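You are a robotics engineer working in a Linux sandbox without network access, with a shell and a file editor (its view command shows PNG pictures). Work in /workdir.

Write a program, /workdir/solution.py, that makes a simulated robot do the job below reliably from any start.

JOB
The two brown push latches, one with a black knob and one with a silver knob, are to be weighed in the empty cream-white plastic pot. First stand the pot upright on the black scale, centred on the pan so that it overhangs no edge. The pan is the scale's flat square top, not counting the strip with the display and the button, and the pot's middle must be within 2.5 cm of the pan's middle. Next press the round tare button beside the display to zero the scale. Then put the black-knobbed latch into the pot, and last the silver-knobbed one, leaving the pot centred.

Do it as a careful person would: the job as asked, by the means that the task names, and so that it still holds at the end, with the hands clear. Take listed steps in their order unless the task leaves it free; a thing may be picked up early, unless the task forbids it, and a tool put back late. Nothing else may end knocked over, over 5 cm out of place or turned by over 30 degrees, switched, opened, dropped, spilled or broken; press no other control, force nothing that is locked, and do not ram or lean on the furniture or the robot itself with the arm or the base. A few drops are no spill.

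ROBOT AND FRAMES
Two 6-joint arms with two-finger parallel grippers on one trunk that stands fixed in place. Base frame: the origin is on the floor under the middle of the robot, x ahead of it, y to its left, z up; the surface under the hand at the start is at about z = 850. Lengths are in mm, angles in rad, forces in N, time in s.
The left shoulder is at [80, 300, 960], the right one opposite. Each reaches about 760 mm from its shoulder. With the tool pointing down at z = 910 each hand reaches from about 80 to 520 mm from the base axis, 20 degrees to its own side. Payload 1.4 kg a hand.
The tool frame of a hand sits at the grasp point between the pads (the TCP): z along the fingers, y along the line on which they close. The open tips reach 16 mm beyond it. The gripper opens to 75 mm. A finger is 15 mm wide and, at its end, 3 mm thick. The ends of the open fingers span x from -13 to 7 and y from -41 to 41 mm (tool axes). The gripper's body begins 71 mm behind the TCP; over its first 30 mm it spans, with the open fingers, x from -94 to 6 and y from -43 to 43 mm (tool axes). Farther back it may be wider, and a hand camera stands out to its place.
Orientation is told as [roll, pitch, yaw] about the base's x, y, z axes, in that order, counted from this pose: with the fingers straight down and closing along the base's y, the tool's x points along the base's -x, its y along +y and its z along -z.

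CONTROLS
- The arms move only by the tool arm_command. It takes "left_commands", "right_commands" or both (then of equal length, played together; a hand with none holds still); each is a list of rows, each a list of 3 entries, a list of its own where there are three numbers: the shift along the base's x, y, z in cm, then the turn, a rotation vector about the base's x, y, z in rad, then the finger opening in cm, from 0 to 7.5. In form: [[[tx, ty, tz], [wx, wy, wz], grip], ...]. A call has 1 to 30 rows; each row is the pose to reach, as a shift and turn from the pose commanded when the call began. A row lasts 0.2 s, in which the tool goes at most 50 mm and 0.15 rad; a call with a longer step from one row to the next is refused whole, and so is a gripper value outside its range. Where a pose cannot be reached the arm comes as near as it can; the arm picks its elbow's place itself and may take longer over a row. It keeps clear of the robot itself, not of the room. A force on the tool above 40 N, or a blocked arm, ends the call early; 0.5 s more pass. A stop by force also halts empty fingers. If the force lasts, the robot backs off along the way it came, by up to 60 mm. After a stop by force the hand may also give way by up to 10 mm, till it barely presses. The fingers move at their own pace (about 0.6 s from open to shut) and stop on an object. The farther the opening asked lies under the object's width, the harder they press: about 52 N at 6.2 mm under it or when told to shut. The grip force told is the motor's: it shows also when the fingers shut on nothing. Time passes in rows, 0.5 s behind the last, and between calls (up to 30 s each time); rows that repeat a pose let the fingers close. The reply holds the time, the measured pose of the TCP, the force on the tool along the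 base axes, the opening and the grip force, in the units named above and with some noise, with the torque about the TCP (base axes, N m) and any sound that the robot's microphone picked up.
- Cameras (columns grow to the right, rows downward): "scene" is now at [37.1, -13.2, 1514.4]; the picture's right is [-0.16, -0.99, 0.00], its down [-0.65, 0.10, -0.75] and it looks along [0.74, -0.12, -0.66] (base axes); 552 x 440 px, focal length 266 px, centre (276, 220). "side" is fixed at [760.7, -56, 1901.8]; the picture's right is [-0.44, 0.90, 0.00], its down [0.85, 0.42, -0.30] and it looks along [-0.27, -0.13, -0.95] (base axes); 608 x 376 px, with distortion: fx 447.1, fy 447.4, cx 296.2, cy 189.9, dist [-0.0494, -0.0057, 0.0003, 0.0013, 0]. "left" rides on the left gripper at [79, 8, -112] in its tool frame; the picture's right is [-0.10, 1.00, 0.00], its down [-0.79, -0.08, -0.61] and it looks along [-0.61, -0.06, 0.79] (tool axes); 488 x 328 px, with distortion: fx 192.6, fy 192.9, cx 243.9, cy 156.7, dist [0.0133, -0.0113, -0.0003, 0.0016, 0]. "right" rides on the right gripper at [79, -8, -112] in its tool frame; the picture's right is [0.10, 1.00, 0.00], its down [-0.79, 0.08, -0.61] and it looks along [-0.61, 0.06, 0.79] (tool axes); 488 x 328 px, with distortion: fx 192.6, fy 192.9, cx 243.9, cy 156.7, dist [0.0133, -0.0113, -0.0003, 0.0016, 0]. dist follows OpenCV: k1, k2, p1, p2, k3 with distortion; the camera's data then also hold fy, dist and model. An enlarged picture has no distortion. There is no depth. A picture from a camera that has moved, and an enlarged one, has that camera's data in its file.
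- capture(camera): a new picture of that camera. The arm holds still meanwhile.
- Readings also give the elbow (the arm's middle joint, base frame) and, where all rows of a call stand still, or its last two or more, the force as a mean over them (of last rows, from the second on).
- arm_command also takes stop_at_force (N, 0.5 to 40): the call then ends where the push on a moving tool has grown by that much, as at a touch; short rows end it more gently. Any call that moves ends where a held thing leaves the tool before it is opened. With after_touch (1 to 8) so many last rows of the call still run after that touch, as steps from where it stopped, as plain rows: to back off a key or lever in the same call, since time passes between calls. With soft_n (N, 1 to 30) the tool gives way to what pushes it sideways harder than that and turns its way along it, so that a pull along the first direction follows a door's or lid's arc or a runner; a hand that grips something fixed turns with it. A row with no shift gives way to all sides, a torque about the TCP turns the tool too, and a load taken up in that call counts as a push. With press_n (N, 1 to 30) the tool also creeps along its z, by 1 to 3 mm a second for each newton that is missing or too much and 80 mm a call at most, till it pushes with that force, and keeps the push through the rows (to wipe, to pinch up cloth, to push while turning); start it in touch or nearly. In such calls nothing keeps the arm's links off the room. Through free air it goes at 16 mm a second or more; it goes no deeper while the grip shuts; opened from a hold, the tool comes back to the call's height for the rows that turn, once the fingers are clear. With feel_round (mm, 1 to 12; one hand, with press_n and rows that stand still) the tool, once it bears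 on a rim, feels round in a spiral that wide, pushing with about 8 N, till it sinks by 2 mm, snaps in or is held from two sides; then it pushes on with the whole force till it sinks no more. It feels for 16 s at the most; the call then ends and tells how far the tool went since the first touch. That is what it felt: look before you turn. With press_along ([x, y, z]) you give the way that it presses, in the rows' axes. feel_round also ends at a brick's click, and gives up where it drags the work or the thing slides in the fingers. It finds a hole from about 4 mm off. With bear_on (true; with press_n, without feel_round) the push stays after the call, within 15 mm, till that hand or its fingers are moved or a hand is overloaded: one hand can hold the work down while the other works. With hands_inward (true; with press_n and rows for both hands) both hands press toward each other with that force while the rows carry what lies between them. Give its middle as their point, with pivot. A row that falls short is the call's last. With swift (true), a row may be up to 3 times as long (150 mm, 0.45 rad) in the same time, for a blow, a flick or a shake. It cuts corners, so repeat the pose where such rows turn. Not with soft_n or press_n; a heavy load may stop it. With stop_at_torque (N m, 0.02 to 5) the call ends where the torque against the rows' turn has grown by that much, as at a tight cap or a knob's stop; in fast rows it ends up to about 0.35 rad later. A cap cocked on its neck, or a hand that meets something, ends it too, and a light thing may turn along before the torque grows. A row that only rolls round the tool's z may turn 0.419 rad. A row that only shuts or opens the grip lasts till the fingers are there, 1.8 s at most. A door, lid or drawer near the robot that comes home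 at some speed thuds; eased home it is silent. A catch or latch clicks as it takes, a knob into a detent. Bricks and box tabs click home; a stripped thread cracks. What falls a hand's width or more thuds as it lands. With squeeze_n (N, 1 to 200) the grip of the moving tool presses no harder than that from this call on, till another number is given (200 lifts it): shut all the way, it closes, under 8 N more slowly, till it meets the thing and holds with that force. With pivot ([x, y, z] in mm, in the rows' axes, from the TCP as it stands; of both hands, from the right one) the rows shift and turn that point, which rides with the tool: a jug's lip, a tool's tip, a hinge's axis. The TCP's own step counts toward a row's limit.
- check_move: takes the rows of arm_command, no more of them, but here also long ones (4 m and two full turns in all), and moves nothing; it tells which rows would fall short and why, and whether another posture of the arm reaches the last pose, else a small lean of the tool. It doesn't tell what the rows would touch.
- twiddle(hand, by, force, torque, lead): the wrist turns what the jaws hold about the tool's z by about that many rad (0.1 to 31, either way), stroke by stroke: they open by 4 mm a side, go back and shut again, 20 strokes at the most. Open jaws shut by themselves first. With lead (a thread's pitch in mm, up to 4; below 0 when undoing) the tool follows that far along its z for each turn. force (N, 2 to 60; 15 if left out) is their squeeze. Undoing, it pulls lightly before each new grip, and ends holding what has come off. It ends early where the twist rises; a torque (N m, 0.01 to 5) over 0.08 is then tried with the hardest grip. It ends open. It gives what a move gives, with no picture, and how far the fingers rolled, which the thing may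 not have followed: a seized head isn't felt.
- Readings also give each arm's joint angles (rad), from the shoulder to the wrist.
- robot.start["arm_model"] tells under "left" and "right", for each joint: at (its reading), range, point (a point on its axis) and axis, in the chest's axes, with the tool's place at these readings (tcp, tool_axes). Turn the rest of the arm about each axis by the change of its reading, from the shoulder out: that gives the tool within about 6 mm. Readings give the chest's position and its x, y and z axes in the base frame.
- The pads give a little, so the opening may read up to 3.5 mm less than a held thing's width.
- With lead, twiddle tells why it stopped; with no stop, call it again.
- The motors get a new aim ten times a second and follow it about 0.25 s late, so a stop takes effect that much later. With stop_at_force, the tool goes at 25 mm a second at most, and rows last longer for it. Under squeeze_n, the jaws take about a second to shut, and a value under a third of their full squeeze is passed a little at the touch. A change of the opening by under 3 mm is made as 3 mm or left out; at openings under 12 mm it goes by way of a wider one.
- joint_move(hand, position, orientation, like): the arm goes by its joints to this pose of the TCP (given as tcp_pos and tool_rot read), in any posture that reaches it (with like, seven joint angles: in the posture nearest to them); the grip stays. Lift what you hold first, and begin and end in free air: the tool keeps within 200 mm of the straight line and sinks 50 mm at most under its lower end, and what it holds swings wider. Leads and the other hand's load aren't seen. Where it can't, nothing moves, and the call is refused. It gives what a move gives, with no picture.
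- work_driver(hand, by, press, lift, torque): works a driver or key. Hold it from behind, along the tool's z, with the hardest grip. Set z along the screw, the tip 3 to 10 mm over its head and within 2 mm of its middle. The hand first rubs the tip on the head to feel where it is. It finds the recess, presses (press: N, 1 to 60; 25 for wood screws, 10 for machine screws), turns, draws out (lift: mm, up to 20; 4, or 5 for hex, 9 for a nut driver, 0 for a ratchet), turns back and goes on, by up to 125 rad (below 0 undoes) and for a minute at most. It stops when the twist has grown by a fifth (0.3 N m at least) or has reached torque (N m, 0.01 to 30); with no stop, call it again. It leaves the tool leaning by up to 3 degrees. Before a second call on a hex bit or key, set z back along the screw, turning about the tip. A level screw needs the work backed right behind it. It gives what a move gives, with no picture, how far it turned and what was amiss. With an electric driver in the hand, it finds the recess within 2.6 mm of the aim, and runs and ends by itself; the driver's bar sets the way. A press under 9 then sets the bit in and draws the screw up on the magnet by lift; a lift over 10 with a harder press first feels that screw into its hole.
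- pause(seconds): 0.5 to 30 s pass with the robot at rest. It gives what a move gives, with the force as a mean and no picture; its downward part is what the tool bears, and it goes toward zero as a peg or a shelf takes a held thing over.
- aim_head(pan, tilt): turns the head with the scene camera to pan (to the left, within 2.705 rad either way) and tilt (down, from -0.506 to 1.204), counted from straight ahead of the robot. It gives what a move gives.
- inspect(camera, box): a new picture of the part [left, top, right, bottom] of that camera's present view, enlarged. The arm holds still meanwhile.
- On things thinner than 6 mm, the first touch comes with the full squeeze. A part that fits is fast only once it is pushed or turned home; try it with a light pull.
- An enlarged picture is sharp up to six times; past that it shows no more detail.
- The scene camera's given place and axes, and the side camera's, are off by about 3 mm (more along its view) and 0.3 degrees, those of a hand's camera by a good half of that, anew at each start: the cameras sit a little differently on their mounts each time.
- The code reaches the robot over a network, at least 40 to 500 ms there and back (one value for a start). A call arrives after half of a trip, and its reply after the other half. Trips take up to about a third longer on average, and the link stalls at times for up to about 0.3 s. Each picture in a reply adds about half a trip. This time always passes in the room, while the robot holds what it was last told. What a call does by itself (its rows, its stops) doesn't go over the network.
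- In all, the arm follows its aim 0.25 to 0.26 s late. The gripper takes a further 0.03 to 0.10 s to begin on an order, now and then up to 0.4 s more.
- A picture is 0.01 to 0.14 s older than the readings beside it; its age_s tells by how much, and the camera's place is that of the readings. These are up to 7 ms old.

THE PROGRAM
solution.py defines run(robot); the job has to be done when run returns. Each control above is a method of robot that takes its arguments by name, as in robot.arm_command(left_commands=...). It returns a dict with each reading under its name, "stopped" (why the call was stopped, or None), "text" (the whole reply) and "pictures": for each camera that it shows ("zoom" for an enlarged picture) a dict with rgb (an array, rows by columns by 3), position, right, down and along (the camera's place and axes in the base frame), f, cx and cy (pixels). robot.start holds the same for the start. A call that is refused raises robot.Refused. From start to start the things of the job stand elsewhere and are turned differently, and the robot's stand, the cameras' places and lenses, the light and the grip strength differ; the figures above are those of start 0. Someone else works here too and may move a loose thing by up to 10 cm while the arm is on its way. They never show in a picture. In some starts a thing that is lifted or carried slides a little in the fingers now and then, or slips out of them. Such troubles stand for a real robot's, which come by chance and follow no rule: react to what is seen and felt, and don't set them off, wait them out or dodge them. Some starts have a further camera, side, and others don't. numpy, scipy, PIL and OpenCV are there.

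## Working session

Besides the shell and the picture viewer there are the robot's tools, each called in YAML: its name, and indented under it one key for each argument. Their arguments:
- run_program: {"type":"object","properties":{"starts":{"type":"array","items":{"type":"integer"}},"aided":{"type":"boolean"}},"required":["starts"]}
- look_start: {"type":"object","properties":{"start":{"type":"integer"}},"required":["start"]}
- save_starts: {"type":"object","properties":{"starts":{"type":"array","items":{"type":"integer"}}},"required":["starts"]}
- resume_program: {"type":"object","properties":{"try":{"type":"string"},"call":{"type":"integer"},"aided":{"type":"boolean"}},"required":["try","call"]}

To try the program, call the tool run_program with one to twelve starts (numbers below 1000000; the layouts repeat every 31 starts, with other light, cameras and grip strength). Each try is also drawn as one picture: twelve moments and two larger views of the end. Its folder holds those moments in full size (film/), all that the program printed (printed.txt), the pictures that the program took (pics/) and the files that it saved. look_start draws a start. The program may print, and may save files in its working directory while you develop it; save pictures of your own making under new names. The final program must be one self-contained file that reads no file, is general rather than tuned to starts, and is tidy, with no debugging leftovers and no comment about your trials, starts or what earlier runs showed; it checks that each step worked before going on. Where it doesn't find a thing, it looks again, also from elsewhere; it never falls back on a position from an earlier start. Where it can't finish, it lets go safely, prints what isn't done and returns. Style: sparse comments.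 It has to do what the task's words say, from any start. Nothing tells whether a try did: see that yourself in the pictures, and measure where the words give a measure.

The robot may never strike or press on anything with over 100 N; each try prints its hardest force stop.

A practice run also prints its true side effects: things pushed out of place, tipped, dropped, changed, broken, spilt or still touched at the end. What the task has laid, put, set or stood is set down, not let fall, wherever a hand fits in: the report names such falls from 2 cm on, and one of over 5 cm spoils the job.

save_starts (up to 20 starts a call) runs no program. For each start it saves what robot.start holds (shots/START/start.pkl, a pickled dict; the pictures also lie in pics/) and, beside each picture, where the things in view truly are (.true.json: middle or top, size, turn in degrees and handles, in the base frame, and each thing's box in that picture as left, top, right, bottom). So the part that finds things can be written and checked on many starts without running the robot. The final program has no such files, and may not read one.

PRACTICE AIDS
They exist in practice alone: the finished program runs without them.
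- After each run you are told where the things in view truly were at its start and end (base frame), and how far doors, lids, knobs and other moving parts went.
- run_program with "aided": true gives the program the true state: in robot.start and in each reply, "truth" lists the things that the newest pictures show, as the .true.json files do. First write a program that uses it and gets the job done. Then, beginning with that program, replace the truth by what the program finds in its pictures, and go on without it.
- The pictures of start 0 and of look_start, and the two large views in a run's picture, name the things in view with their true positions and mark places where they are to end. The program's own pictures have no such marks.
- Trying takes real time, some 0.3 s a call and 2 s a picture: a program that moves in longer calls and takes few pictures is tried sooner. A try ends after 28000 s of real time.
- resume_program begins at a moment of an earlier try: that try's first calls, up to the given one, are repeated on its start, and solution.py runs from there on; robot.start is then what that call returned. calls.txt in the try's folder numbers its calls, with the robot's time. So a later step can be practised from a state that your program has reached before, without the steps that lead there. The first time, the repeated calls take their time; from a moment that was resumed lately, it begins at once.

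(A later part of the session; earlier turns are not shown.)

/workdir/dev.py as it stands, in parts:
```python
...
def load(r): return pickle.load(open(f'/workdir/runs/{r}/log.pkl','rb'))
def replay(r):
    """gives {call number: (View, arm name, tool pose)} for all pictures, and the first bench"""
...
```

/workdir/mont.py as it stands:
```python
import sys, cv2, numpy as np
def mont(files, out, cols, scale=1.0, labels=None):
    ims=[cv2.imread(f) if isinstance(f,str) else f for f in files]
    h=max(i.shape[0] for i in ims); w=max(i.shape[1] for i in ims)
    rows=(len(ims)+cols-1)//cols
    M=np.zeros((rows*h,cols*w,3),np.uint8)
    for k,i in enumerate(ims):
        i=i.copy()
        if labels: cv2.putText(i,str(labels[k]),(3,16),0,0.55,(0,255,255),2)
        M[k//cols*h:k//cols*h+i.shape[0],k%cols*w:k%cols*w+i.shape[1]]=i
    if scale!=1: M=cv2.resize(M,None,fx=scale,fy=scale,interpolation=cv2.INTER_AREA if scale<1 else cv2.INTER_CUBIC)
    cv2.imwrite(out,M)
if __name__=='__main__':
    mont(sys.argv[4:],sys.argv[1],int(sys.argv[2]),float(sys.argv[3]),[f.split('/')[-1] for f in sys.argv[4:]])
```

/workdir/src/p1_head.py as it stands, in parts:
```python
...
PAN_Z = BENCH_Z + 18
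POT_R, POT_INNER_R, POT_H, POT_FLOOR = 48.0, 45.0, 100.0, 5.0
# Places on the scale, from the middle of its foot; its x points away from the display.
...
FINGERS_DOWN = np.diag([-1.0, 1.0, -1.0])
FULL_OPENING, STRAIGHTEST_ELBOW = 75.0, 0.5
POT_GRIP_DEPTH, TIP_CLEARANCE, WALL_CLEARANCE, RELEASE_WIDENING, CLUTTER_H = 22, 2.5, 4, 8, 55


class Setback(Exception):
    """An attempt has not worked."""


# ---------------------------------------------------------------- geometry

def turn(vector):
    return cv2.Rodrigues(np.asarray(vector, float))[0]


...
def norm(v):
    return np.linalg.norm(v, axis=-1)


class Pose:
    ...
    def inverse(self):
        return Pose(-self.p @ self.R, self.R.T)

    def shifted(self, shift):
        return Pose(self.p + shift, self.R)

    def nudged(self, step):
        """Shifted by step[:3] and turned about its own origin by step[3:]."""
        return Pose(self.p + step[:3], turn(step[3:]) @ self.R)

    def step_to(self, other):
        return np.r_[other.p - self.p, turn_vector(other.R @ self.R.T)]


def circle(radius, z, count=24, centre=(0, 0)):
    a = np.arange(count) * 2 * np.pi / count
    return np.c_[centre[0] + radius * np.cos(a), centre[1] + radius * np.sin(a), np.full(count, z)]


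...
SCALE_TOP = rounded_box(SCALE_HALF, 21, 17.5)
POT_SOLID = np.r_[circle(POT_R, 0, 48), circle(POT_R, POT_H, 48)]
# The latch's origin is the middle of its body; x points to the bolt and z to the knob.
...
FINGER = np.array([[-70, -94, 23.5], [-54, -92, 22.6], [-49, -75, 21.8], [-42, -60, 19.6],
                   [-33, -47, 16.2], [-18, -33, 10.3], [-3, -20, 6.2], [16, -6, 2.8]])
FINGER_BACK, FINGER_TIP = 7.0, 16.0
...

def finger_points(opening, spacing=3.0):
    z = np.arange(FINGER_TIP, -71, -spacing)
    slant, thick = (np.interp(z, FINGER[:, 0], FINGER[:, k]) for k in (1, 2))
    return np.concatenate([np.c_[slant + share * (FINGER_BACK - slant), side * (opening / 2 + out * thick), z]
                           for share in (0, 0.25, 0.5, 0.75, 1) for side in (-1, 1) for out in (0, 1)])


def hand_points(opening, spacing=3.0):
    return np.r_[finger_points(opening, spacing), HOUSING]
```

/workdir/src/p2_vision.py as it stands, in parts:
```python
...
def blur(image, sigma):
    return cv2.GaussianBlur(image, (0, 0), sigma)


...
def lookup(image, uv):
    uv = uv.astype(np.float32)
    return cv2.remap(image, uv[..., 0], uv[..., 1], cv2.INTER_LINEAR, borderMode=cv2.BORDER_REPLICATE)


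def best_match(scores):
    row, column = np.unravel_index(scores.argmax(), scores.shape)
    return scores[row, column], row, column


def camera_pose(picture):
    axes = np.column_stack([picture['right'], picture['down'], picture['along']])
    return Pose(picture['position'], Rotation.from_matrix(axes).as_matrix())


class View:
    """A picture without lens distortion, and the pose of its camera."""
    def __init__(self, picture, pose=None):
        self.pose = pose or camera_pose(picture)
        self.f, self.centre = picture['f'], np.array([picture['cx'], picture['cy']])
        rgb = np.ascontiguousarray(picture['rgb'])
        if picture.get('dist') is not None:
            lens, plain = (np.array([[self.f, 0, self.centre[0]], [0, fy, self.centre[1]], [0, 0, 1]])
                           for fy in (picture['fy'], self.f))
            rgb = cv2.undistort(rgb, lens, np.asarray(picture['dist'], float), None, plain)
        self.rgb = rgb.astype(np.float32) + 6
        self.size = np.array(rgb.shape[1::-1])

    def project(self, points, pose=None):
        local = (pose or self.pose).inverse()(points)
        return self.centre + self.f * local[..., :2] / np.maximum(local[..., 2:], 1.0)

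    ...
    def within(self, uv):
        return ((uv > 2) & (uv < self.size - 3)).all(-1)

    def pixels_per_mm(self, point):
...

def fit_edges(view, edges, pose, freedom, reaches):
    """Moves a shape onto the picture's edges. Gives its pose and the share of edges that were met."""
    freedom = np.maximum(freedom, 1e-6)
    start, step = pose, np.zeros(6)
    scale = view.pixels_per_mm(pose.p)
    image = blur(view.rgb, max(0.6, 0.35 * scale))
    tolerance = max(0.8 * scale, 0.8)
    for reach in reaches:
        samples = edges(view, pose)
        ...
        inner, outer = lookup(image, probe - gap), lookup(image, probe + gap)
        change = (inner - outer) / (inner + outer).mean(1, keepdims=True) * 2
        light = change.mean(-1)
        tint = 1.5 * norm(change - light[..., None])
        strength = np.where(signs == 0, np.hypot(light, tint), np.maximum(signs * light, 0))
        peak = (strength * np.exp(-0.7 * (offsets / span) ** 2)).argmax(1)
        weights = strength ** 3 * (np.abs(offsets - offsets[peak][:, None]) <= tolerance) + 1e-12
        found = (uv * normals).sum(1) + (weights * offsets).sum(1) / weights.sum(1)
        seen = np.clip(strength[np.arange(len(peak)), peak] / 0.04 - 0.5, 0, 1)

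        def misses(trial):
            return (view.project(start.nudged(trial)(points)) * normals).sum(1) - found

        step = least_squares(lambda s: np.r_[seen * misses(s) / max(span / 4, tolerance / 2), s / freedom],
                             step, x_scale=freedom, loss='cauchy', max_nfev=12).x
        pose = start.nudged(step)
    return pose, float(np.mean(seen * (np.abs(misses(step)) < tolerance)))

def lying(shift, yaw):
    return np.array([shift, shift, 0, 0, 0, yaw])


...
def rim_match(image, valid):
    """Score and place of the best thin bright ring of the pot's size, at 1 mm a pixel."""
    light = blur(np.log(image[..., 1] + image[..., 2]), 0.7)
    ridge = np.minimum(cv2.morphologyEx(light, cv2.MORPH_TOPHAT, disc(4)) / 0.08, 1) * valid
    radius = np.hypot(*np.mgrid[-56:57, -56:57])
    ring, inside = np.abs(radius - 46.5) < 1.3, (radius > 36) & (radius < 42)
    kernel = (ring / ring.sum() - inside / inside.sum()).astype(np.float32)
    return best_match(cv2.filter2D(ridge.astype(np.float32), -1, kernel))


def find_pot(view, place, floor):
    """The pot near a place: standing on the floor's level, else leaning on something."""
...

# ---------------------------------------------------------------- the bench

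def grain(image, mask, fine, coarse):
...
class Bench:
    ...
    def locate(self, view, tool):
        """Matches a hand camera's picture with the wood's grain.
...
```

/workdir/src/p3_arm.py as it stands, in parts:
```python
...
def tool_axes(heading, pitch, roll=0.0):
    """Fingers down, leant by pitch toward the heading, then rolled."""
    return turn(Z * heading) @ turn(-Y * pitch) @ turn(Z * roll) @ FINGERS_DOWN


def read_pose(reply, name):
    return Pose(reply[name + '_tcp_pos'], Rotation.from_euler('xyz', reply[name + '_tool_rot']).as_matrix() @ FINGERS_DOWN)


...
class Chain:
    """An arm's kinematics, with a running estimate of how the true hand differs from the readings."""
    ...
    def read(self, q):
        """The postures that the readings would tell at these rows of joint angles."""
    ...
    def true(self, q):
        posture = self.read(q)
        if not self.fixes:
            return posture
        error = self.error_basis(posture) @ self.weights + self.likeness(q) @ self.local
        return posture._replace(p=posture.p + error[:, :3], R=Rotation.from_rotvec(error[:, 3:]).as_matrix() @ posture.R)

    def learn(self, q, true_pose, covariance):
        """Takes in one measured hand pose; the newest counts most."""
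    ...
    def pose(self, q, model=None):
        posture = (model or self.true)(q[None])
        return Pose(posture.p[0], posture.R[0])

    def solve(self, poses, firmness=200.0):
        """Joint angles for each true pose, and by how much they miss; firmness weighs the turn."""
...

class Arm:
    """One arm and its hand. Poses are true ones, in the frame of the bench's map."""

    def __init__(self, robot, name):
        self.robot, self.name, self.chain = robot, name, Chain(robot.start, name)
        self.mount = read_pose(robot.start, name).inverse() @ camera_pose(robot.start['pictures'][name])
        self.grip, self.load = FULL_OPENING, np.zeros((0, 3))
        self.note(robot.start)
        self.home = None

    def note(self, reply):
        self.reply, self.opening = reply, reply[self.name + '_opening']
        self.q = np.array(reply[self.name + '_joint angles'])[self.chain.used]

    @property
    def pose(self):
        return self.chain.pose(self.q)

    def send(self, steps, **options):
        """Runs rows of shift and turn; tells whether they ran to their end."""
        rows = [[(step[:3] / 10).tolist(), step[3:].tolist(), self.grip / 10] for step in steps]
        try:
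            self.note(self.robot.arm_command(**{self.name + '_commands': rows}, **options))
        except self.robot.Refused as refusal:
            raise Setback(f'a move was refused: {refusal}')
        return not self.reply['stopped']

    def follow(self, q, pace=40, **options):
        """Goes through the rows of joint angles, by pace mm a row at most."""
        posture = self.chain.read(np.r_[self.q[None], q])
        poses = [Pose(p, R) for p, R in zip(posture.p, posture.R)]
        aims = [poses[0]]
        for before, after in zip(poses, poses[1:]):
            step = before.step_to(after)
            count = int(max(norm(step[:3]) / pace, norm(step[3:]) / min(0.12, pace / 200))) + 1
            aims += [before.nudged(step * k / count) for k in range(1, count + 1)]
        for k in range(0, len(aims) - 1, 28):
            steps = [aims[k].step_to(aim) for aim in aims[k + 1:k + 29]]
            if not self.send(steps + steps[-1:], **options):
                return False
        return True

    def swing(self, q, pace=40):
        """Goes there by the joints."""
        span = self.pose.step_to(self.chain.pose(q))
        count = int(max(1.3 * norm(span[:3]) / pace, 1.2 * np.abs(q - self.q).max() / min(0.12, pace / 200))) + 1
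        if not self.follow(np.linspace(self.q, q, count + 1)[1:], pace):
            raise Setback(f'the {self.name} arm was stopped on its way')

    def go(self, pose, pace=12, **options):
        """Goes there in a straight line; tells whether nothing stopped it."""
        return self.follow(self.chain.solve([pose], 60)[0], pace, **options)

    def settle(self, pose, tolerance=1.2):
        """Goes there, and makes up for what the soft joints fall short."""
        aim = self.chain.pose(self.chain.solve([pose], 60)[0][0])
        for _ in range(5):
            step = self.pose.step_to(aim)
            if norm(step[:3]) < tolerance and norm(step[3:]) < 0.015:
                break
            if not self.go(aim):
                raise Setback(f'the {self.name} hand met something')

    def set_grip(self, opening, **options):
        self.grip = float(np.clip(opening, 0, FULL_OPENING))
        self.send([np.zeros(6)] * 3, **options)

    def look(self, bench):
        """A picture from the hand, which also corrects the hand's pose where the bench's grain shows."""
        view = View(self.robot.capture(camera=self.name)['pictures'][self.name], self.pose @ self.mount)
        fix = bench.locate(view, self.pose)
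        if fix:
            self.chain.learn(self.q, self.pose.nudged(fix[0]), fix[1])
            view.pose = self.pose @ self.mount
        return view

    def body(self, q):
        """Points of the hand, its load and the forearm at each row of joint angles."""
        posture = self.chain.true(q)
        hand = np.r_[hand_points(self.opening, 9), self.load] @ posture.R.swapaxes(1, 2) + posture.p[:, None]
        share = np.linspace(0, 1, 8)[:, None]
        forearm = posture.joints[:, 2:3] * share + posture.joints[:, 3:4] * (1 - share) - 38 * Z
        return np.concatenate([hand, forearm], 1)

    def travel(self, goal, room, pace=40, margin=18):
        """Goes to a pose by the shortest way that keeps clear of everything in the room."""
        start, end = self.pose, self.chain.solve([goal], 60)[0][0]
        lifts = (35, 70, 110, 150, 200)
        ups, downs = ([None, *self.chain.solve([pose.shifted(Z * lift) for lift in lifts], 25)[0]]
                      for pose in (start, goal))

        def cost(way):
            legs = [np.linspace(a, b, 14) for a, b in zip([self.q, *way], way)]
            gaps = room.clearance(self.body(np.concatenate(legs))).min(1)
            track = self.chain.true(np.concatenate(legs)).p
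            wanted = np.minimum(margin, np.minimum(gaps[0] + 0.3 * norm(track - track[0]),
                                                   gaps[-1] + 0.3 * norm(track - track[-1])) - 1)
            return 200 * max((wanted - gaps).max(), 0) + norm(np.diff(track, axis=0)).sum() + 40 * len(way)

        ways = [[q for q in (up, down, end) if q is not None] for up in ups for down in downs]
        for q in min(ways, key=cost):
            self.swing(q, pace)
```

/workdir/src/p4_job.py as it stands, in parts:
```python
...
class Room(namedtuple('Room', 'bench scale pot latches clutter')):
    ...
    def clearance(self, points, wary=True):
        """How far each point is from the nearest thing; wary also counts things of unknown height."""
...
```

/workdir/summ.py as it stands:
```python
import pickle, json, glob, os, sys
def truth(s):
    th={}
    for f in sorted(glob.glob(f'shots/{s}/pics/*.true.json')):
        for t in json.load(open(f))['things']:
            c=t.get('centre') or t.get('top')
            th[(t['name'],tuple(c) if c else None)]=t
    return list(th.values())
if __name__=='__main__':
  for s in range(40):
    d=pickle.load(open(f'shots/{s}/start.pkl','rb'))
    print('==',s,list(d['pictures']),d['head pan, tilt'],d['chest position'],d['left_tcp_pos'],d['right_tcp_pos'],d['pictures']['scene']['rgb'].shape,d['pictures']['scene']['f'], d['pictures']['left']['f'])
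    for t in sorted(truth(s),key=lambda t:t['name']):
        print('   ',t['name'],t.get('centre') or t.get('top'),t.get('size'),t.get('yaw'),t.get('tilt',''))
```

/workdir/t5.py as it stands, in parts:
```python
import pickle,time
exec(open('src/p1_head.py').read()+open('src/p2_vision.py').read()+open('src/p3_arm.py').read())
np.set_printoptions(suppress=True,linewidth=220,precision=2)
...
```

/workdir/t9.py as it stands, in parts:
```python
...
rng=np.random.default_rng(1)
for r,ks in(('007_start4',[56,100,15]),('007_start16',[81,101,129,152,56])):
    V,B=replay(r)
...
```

```bash
cd /workdir; python - <<'E'
import re
p='src/p1_head.py'; s=open(p).read()
s=s.replace("POT_R, POT_INNER_R, POT_H, POT_FLOOR = 48.0, 45.0, 100.0, 5.0","POT_R, POT_INNER_R, POT_H, POT_FLOOR = 49.2, 46.2, 100.0, 5.0")
s=s.replace("POT_SOLID = np.r_[circle(POT_R, 0, 48), circle(POT_R, POT_H, 48)]","POT_SOLID = np.r_[circle(43.5, 0, 48), circle(48.5, 5, 48), circle(POT_R, POT_H, 48)]")
s=s.replace("FULL_OPENING, STRAIGHTEST_ELBOW = 75.0, 0.5","FULL_OPENING, STRAIGHTEST_ELBOW = 75.0, 0.6")
s=s.replace("22, 2.5, 4, 8, 55","22, 2.5, 7, 8, 55")
open(p,'w').write(s)
p='src/p2_vision.py'; s=open(p).read()
s=s.replace("np.abs(radius - 46.5) < 1.3, (radius > 36) & (radius < 42)","np.abs(radius - (POT_R + POT_INNER_R) / 2) < 1.3, (radius > 37) & (radius < 43)")
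s=s.replace("def fit_edges(view, edges, pose, freedom, reaches):","def fit_edges(view, edges, pose, freedom, reaches, contrast=0.04):")
s=s.replace("peak] / 0.04 - 0.5, 0, 1)","peak] / contrast - 0.5, 0, 1)")
s=s.replace('''def lying(shift, yaw):''','''def track(view, edges, pose, freedom, contrast):
    """The best fit of a shape that is expected within some millimetres of the pose."""
    starts = [pose] + [pose.shifted(shift) for shift in circle(7, 0, 5)]
    return max((fit_edges(view, edges, start, freedom, (6, 4, 3, 2, 1.5), contrast) for start in starts),
               key=lambda fit: fit[1])


def lying(shift, yaw):''')
open(p,'w').write(s)
E
cat > t10.py <<'E'
from dev import *
rng=np.random.default_rng(0)
def test(v,edges,pose,fr,cs):
    out=[]
    for c in cs:
        t=time.time(); p,m=track(v,edges,pose,fr,c); t=time.time()-t
        bad=[]
        for k in range(5):
            a=rng.uniform(0,6.28); d=rng.uniform(22,70)
            q,mm=track(v,edges,pose.shifted([d*np.cos(a),d*np.sin(a),0]),fr,c)
            if norm(q.p-p.p)>4: bad.append(mm)
        out.append('c%.2f %s met %.2f bad %.2f t%.1f'%(c,np.round(p.p-pose.p,1),m,max(bad+[0]),t))
    return ' | '.join(out)
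def L(x,y,yaw): return Pose([x,y,857.3],turn(Z*np.radians(yaw)))
V,B=replay('007_start4')
for k,l in [(k,L(503.8,-172.8,-175)) for k in V if 78<k<90]+[(k,L(552.6,-329.6,46)) for k in (118,124)]:
    if V[k][1]: print('latch',k,test(V[k][0],latch_edges,l,[5,5,2,0,0,0.08],(0.04,0.1,0.2)))
v=V[11][0]; 
for k in (11,): 
    p,m=find_pot(v,np.array([440,195,850]),850); print(p.p,m)
for k in (15,21,100,103,135,141): print('pot',k,test(V[k][0],pot_edges,p,[6,6,4,0,0,0],(0.04,0.08)))
sc=Pose([533.5,-2.3,850])
for k in (15,35,37,56,59): print('scale',k,test(V[k][0],scale_edges,sc,lying(5,0.03),(0.04,0.1,0.2)))
E
python t10.py
```

```text
latch 80 c0.04 [0.2 0.5 0.7] met 0.84 bad 0.45 t0.2 | c0.10 [0.2 0.5 0.7] met 0.84 bad 0.47 t0.1 | c0.20 [0.  0.6 0.8] met 0.83 bad 0.28 t0.2
latch 86 c0.04 [-0.6  0.8  1.1] met 0.85 bad 0.81 t0.1 | c0.10 [-0.6  0.8  1.1] met 0.85 bad 0.42 t0.2 | c0.20 [-0.6  0.8  1.1] met 0.83 bad 0.47 t0.2
latch 118 c0.04 [-0.   0.2  0.7] met 0.80 bad 0.44 t0.1 | c0.10 [-0.   0.2  0.7] met 0.79 bad 0.60 t0.1 | c0.20 [-0.1  0.1  0.8] met 0.71 bad 0.33 t0.1
latch 124 c0.04 [-0.2  0.1  0.7] met 0.79 bad 0.44 t0.1 | c0.10 [-0.2  0.1  0.7] met 0.79 bad 0.31 t0.1 | c0.20 [-0.   0.   0.6] met 0.72 bad 0.43 t0.1
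[447.4 198.8 850. ] 0.9736603755702281
pot 15 c0.04 [ 1.7 -0.3 -0.4] met 0.78 bad 0.37 t0.1 | c0.08 [ 1.4 -0.2 -0.1] met 0.75 bad 0.10 t0.1
pot 21 c0.04 [-1.2  0.8  1.3] met 0.65 bad 0.51 t0.1 | c0.08 [-1.3  0.8  1.2] met 0.60 bad 0.19 t0.1
pot 100 c0.04 [0.4 0.8 0.4] met 0.70 bad 0.28 t0.1 | c0.08 [0.4 0.8 0.4] met 0.64 bad 0.22 t0.1
pot 103 c0.04 [0.5 1.1 0.1] met 0.79 bad 0.25 t0.1 | c0.08 [0.5 1.1 0.1] met 0.76 bad 0.23 t0.1
pot 135 c0.04 [0.4 0.1 0.9] met 0.83 bad 0.20 t0.1 | c0.08 [0.4 0.1 0.9] met 0.79 bad 0.14 t0.1
pot 141 c0.04 [ 0.7 -0.2  0.7] met 0.86 bad 0.27 t0.1 | c0.08 [ 0.7 -0.2  0.7] met 0.83 bad 0.14 t0.1
scale 15 c0.04 [ 1.6  4.4 -0. ] met 0.70 bad 0.48 t0.1 | c0.10 [ 1.5  4.3 -0. ] met 0.69 bad 0.57 t0.1 | c0.20 [ 1.6  4.4 -0. ] met 0.67 bad 0.60 t0.1
scale 35 c0.04 [-0.2  1.6 -0. ] met 1.00 bad 0.69 t0.1 | c0.10 [-0.2  1.6 -0. ] met 1.00 bad 0.78 t0.1 | c0.20 [-0.2  1.6 -0. ] met 0.98 bad 0.91 t0.1
scale 37 c0.04 [ 0.   1.1 -0. ] met 1.00 bad 0.94 t0.1 | c0.10 [ 0.   1.1 -0. ] met 1.00 bad 0.23 t0.1 | c0.20 [ 0.   1.1 -0. ] met 1.00 bad 0.16 t0.1
scale 56 c0.04 [-0.1  1.7 -0. ] met 0.74 bad 0.59 t0.1 | c0.10 [-0.1  1.7 -0. ] met 0.74 bad 0.39 t0.1 | c0.20 [-0.1  1.7 -0. ] met 0.74 bad 0.28 t0.1
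scale 59 c0.04 [ 0.3  1.9 -0. ] met 0.73 bad 0.54 t0.1 | c0.10 [ 0.3  1.9 -0. ] met 0.68 bad 0.42 t0.1 | c0.20 [ 0.3  1.9 -0. ] met 0.67 bad 0.34 t0.1
```

```bash
cd /workdir; cp -r src src_old007; python - <<'E'
p='src/p2_vision.py'; s=open(p).read()
s=s.replace('''        self.size = np.array(rgb.shape[1::-1])
''','''        self.size = np.array(rgb.shape[1::-1])
        self.usable = np.pad(np.ones(self.size[::-1] - 6, np.float32), 3)
''')
s=s.replace('''        return ((uv > 2) & (uv < self.size - 3)).all(-1)
''','''        return lookup(self.usable, np.atleast_3d(uv.T).T).reshape(uv.shape[:-1]) > 0.5

    def hide(self, solid):
        """Leaves out the part of the picture that a convex solid covers."""
        hull = cv2.convexHull(np.int32(self.project(solid)))
        cv2.fillConvexPoly(self.usable, hull, 0)
        cv2.polylines(self.usable, [hull], True, 0, 7)
''')
s=s.replace("lookup(self.usable, np.atleast_3d(uv.T).T).reshape(uv.shape[:-1])","lookup(self.usable, uv)")
s=s.replace('''    uv = uv.astype(np.float32)
    return cv2.remap(image, uv[..., 0], uv[..., 1], cv2.INTER_LINEAR, borderMode=cv2.BORDER_REPLICATE)
''','''    u, v = np.moveaxis(np.float32(uv).reshape(len(uv), -1, 2), -1, 0)
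    values = cv2.remap(image, u, v, cv2.INTER_LINEAR, borderMode=cv2.BORDER_REPLICATE)
    return values.reshape(uv.shape[:-1] + image.shape[2:])
''')
a=s.index('def track('); b=s.index('def lying(')
s=s[:a]+'''def track(view, edges, pose, freedom):
    """The best fit of a shape that is expected within some millimetres of the pose."""
    shifts = [0 * X] + [7 * sign * axis for axis, free in zip((X, Y, Z), freedom) if free > 2 for sign in (1, -1)]
    fits = [fit_edges(view, edges, pose.shifted(shift), freedom, (6, 4, 3, 2, 1.5), 0.08) for shift in shifts]
    return max((fit for fit in fits if norm(fit[0].p - pose.p) < 16), key=lambda fit: fit[1], default=(pose, 0.0))


'''+s[b:]
s=s.replace('''# ---------------------------------------------------------------- the bench
''','''def ink_change(before, after):
    """How much two pictures of the display differ at most, from 0 to 1."""
    _, row, column = best_match(cv2.matchTemplate(np.pad(after, 5), before, cv2.TM_CCORR))
    after = np.pad(after, 5)[row:row + before.shape[0], column:column + before.shape[1]]
    return np.abs(blur(after - before, 2)).max()


# ---------------------------------------------------------------- the bench
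''')
open(p,'w').write(s)

p='src/p1_head.py'; s=open(p).read()
s=s.replace('''def finger_points(opening, spacing=3.0):
    z = np.arange(FINGER_TIP, -71, -spacing)
    slant, thick = (np.interp(z, FINGER[:, 0], FINGER[:, k]) for k in (1, 2))
    return np.concatenate([np.c_[slant + share * (FINGER_BACK - slant), side * (opening / 2 + out * thick), z]
                           for share in (0, 0.25, 0.5, 0.75, 1) for side in (-1, 1) for out in (0, 1)])
''','''def finger_slices(opening, spacing):
    """Points of the fingers, by finger and by cross-section."""
    z = np.arange(FINGER_TIP, -71, -spacing)
    slant, thick = (np.interp(z, FINGER[:, 0], FINGER[:, k]) for k in (1, 2))
    return np.array([[np.c_[slant + share * (FINGER_BACK - slant), side * (opening / 2 + out * thick), z]
                      for share in (0, 0.25, 0.5, 0.75, 1) for out in (0, 1)] for side in (-1, 1)]).swapaxes(1, 2)


def finger_points(opening, spacing=3.0):
    return finger_slices(opening, spacing).reshape(-1, 3)
''')
open(p,'w').write(s)

p='src/p3_arm.py'; s=open(p).read()
a=s.index('class Arm:')
s=s[:a]+'''class Arm:
    """One arm and its hand. Poses are true ones, in the frame of the bench's map."""

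    def __init__(self, robot, name):
        self.robot, self.name, self.chain = robot, name, Chain(robot.start, name)
        self.mount = read_pose(robot.start, name).inverse() @ camera_pose(robot.start['pictures'][name])
        self.grip, self.load, self.clicked = FULL_OPENING, NO_LOAD, False
        self.note(robot.start)
        side = 1 if name == 'left' else -1
        self.home = Pose([200, side * 560, LOOKOUT_Z], tool_axes(side * 1.0, 0.4))

    def note(self, reply):
        self.opening, self.stopped = reply[self.name + '_opening'], reply.get('stopped')
        self.q = np.array(reply[self.name + '_joint angles'])[self.chain.used]
        self.clicked |= 'click' in str(reply.get('heard'))

    @property
    def pose(self):
        return self.chain.pose(self.q)

    @property
    def holding(self):
        return self.grip == 0 and self.opening > 1.2

    def heading(self, place):
        return np.arctan2(*(place - self.chain.points[0])[1::-1])

    def angles(self, pose, firmness=60):
        return self.chain.solve([pose], firmness)[0][0]

    def send(self, steps, **options):
        rows = [[(step[:3] / 10).tolist(), step[3:].tolist(), self.grip / 10] for step in steps]
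        try:
            self.note(self.robot.arm_command(**{self.name + '_commands': rows}, **options))
        except self.robot.Refused as refusal:
            raise Setback(f'a move was refused: {refusal}')
        if self.stopped:
            raise Stopped(f'the {self.name} arm was stopped: {self.stopped}')

    def follow(self, q, pace, **options):
        """Goes through the rows of joint angles, by pace mm a row at most."""
        posture = self.chain.read(np.r_[self.q[None], q])
        poses = [Pose(p, R) for p, R in zip(posture.p, posture.R)]
        aims = [poses[0]]
        for before, after in zip(poses, poses[1:]):
            step = before.step_to(after)
            count = int(max(norm(step[:3]) / pace, norm(step[3:]) / min(0.12, pace / 200))) + 1
            aims += [before.nudged(step * k / count) for k in range(1, count + 1)]
        for k in range(0, len(aims) - 1, 28):
            steps = [aims[k].step_to(aim) for aim in aims[k + 1:k + 29]]
            self.send(steps + steps[-1:], **options)

    def swing(self, pose):
        """Goes there by the joints."""
        self.follow(np.linspace(self.q, self.angles(pose), 14)[1:], 40)

    def go(self, pose, pace=12, **options):
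        """Goes there in a straight line."""
        self.follow(self.angles(pose)[None], pace, **options)

    def rise(self, pose):
        """The soft joints fall short after a change of direction, so this takes a second go."""
        self.go(pose)
        if self.pose.p[2] < pose.p[2] - 5:
            self.go(pose)

    def lower(self, pose, **options):
        """Comes down in stages, so that the joints' slack is taken up from one side."""
        aim = self.chain.pose(self.angles(pose))
        for height in (14, 5, 0, 0):
            left = self.pose.p - aim.p
            if left[2] > height + 1 or (height == 0 and norm(left[:2]) > 1.5):
                self.go(aim.shifted(Z * min(height, left[2])), 8, **options)

    def withdraw(self):
        """Goes straight up until the hand and its load are higher than anything on the bench."""
        short = PAN_Z + POT_H + 20 - self.body(self.q[None])[..., 2].min()
        if short > 0:
            self.rise(self.pose.shifted(Z * short))

    def set_grip(self, opening, **options):
        self.grip = float(np.clip(opening, 0, FULL_OPENING))
        self.send([np.zeros(6)] * 3, **options)

    def let_go(self, widening):
        self.load = NO_LOAD
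        self.set_grip(self.opening + widening)

    def look(self, bench):
        """A picture from the hand, which also corrects the hand's pose where the bench's grain shows."""
        view = View(self.robot.capture(camera=self.name)['pictures'][self.name], self.pose @ self.mount)
        for finger in finger_slices(self.opening, 9):
            for piece in zip(finger, finger[1:]):
                view.hide(self.pose(np.concatenate(piece)))
        fix = bench.locate(view, self.pose)
        if fix:
            self.chain.learn(self.q, self.pose.nudged(fix[0]), fix[1])
            view.pose = self.pose @ self.mount
        return view

    def lookout(self, heading, distance):
        """A pose high over the bench for looking at what lies at that distance from the shoulder."""
        place = self.chain.points[0] + turn(Z * heading) @ X * np.clip(distance - 90, 260, 430)
        return Pose([place[0], place[1], LOOKOUT_Z], tool_axes(heading, 0.25))

    def body(self, q):
        """Points of the hand, its load and the forearm at each row of joint angles."""
        posture = self.chain.true(q)
        hand = np.r_[hand_points(self.opening, 9), self.load] @ posture.R.swapaxes(1, 2) + posture.p[:, None]
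        share = np.linspace(0, 1, 8)[:, None]
        forearm = posture.joints[:, 2:3] * share + posture.joints[:, 3:4] * (1 - share) - 38 * Z
        return np.concatenate([hand, forearm], 1)

    def travel(self, goal, room, level=False):
        """Goes to a pose by the shortest way that keeps clear of everything in the room.

        A level way runs in straight lines and slowly, for a load that has to stay upright.
        """
        start, lifts = self.pose, (0, 20, 45, 80, 120, 170)
        ups, downs = ([pose.shifted(Z * lift) for lift in lifts] for pose in (start, goal))
        climbs, descents = (self.chain.solve(poses, 60)[0] for poses in (ups, downs))

        def way(up, down):
            across = np.linspace(climbs[up], descents[down], 16)
            if level:
                span = ups[up].step_to(downs[down])
                across = self.chain.solve([ups[up].nudged(span * s) for s in np.linspace(0, 1, 16)], 60)[0]
            return [leg for leg in (climbs[1:up + 1], across[1:], descents[:down][::-1]) if len(leg)]

        def cost(legs):
            q = np.concatenate([self.q[None], *legs])
            gaps, places = room.clearance(self.body(q)).min(1), self.chain.true(q).p
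            wanted = np.minimum(gaps[0] + 0.3 * norm(places - places[0]), gaps[-1] + 0.3 * norm(places - places[-1]))
            lack = np.minimum(wanted - 1, 12 if level else 22) - gaps
            return 200 * max(lack.max(), 0) + norm(np.diff(places, axis=0)).sum() + 40 * len(legs)

        for leg in min((way(*choice) for choice in itertools.product(range(len(lifts)), repeat=2)), key=cost):
            for part in np.array_split(leg, 1 + level * len(leg) // 6):
                self.follow(part, 20 if len(self.load) else 40)
'''
open(p,'w').write(s)

p='src/p1_head.py'; s=open(p).read()
s=s.replace('''class Setback(Exception):
    """An attempt has not worked."""
''','''class Setback(Exception):
    """An attempt has not worked."""


class Stopped(Setback):
    """A move has ended early."""
''')
s=s.replace("FULL_OPENING, STRAIGHTEST_ELBOW = 75.0, 0.6","FULL_OPENING, STRAIGHTEST_ELBOW, LOOKOUT_Z = 75.0, 0.6, 1060.0\nNO_LOAD = np.zeros((0, 3))")
open(p,'w').write(s)
E
python - <<'E'
import json,glob
d=json.load(open('/workdir/shots/0/pics/000_scene.true.json')) if glob.glob('/workdir/shots/0/pics/000_scene.true.json') else None
print(glob.glob('/workdir/shots/0/*'), glob.glob('/workdir/shots/0/pics/*')); print(d)
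E
cat summ.py
```

```text
['/workdir/shots/0/start.pkl', '/workdir/shots/0/pics'] ['/workdir/shots/0/pics/000_scene.png', '/workdir/shots/0/pics/000_left.json', '/workdir/shots/0/pics/000_left.png', '/workdir/shots/0/pics/000_side.true.json', '/workdir/shots/0/pics/000_scene.json', '/workdir/shots/0/pics/000_scene.true.json', '/workdir/shots/0/pics/000_right.true.json', '/workdir/shots/0/pics/000_right.png', '/workdir/shots/0/pics/000_left.true.json', '/workdir/shots/0/pics/000_side.json', '/workdir/shots/0/pics/000_right.json', '/workdir/shots/0/pics/000_side.png']
{'time_s': 0.0, 'things': [{'name': 'plastic pot', 'centre': [594.0, 83.0, 900.0], 'size': [98.0, 96.0, 100.0], 'yaw': -139.0, 'tilt': 0, 'foot_top_z': [850.0, 950.0], 'box': [195, 234, 232, 279]}, {'name': 'parts scale pan', 'top': [538.0, -197.0, 868.0], 'size': [146.0, 140.0], 'yaw': -90.0}, {'name': 'parts scale tare button', 'centre': [434.0, -252.0, 869.0], 'handles': [[434.0, -252.0, 871.0]], 'moves': 'slides', 'axis': [0.0, 0.0, -1.0], 'now': -0.0, 'shut_open': [0.0, 2.0], 'box': [333, 289, 340, 295]}, {'name': 'push latch', 'centre': [497.0, -425.0, 865.0], 'size': [62.0, 34.0, 30.0], 'yaw': -30.0, 'tilt': 0, 'foot_top_z': [850.0, 880.0], 'box': [377, 259, 389, 278]}, {'name': 'push latch', 'centre': [670.0, -503.0, 865.0], 'size': [62.0, 34.0, 30.0], 'yaw': 157.0, 'tilt': 0, 'foot_top_z': [850.0, 880.0]}, {'name': 'parts scale', 'centre': [520.0, -197.0, 859.0], 'size': [170.0, 220.0, 18.0], 'yaw': -90.0, 'tilt': 0, 'foot_top_z': [850.0, 868.0], 'box': [277, 243, 342, 307]}, {'name': 'charging socket', 'centre': [690.0, -347.0, 875.0], 'size': [38.0, 38.0, 50.0], 'yaw': 0.0, 'tilt': 0, 'foot_top_z': [850.0, 900.0], 'box': [332, 221, 343, 235]}, {'name': 'lining carpet piece', 'centre': [602.0, -682.0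, 851.0], 'corners': [[721.0, -563.0, 851.0], [480.0, -557.0, 854.0], [475.0, -795.0, 851.0], [716.0, -802.0, 852.0]], 'top_z': 854.0, 'own_corners': [[480.0, -557.0, 854.0], [475.0, -795.0, 851.0], [716.0, -802.0, 852.0], [721.0, -563.0, 851.0]], 'lies_open': 1.0, 'box': [408, 213, 462, 268]}]}
import pickle, json, glob, os, sys
def truth(s):
    th={}
    for f in sorted(glob.glob(f'shots/{s}/pics/*.true.json')):
        for t in json.load(open(f))['things']:
            c=t.get('centre') or t.get('top')
            th[(t['name'],tuple(c) if c else None)]=t
    return list(th.values())
if __name__=='__main__':
  for s in range(40):
    d=pickle.load(open(f'shots/{s}/start.pkl','rb'))
    print('==',s,list(d['pictures']),d['head pan, tilt'],d['chest position'],d['left_tcp_pos'],d['right_tcp_pos'],d['pictures']['scene']['rgb'].shape,d['pictures']['scene']['f'], d['pictures']['left']['f'])
    for t in sorted(truth(s),key=lambda t:t['name']):
        print('   ',t['name'],t.get('centre') or t.get('top'),t.get('size'),t.get('yaw'),t.get('tilt',''))
```

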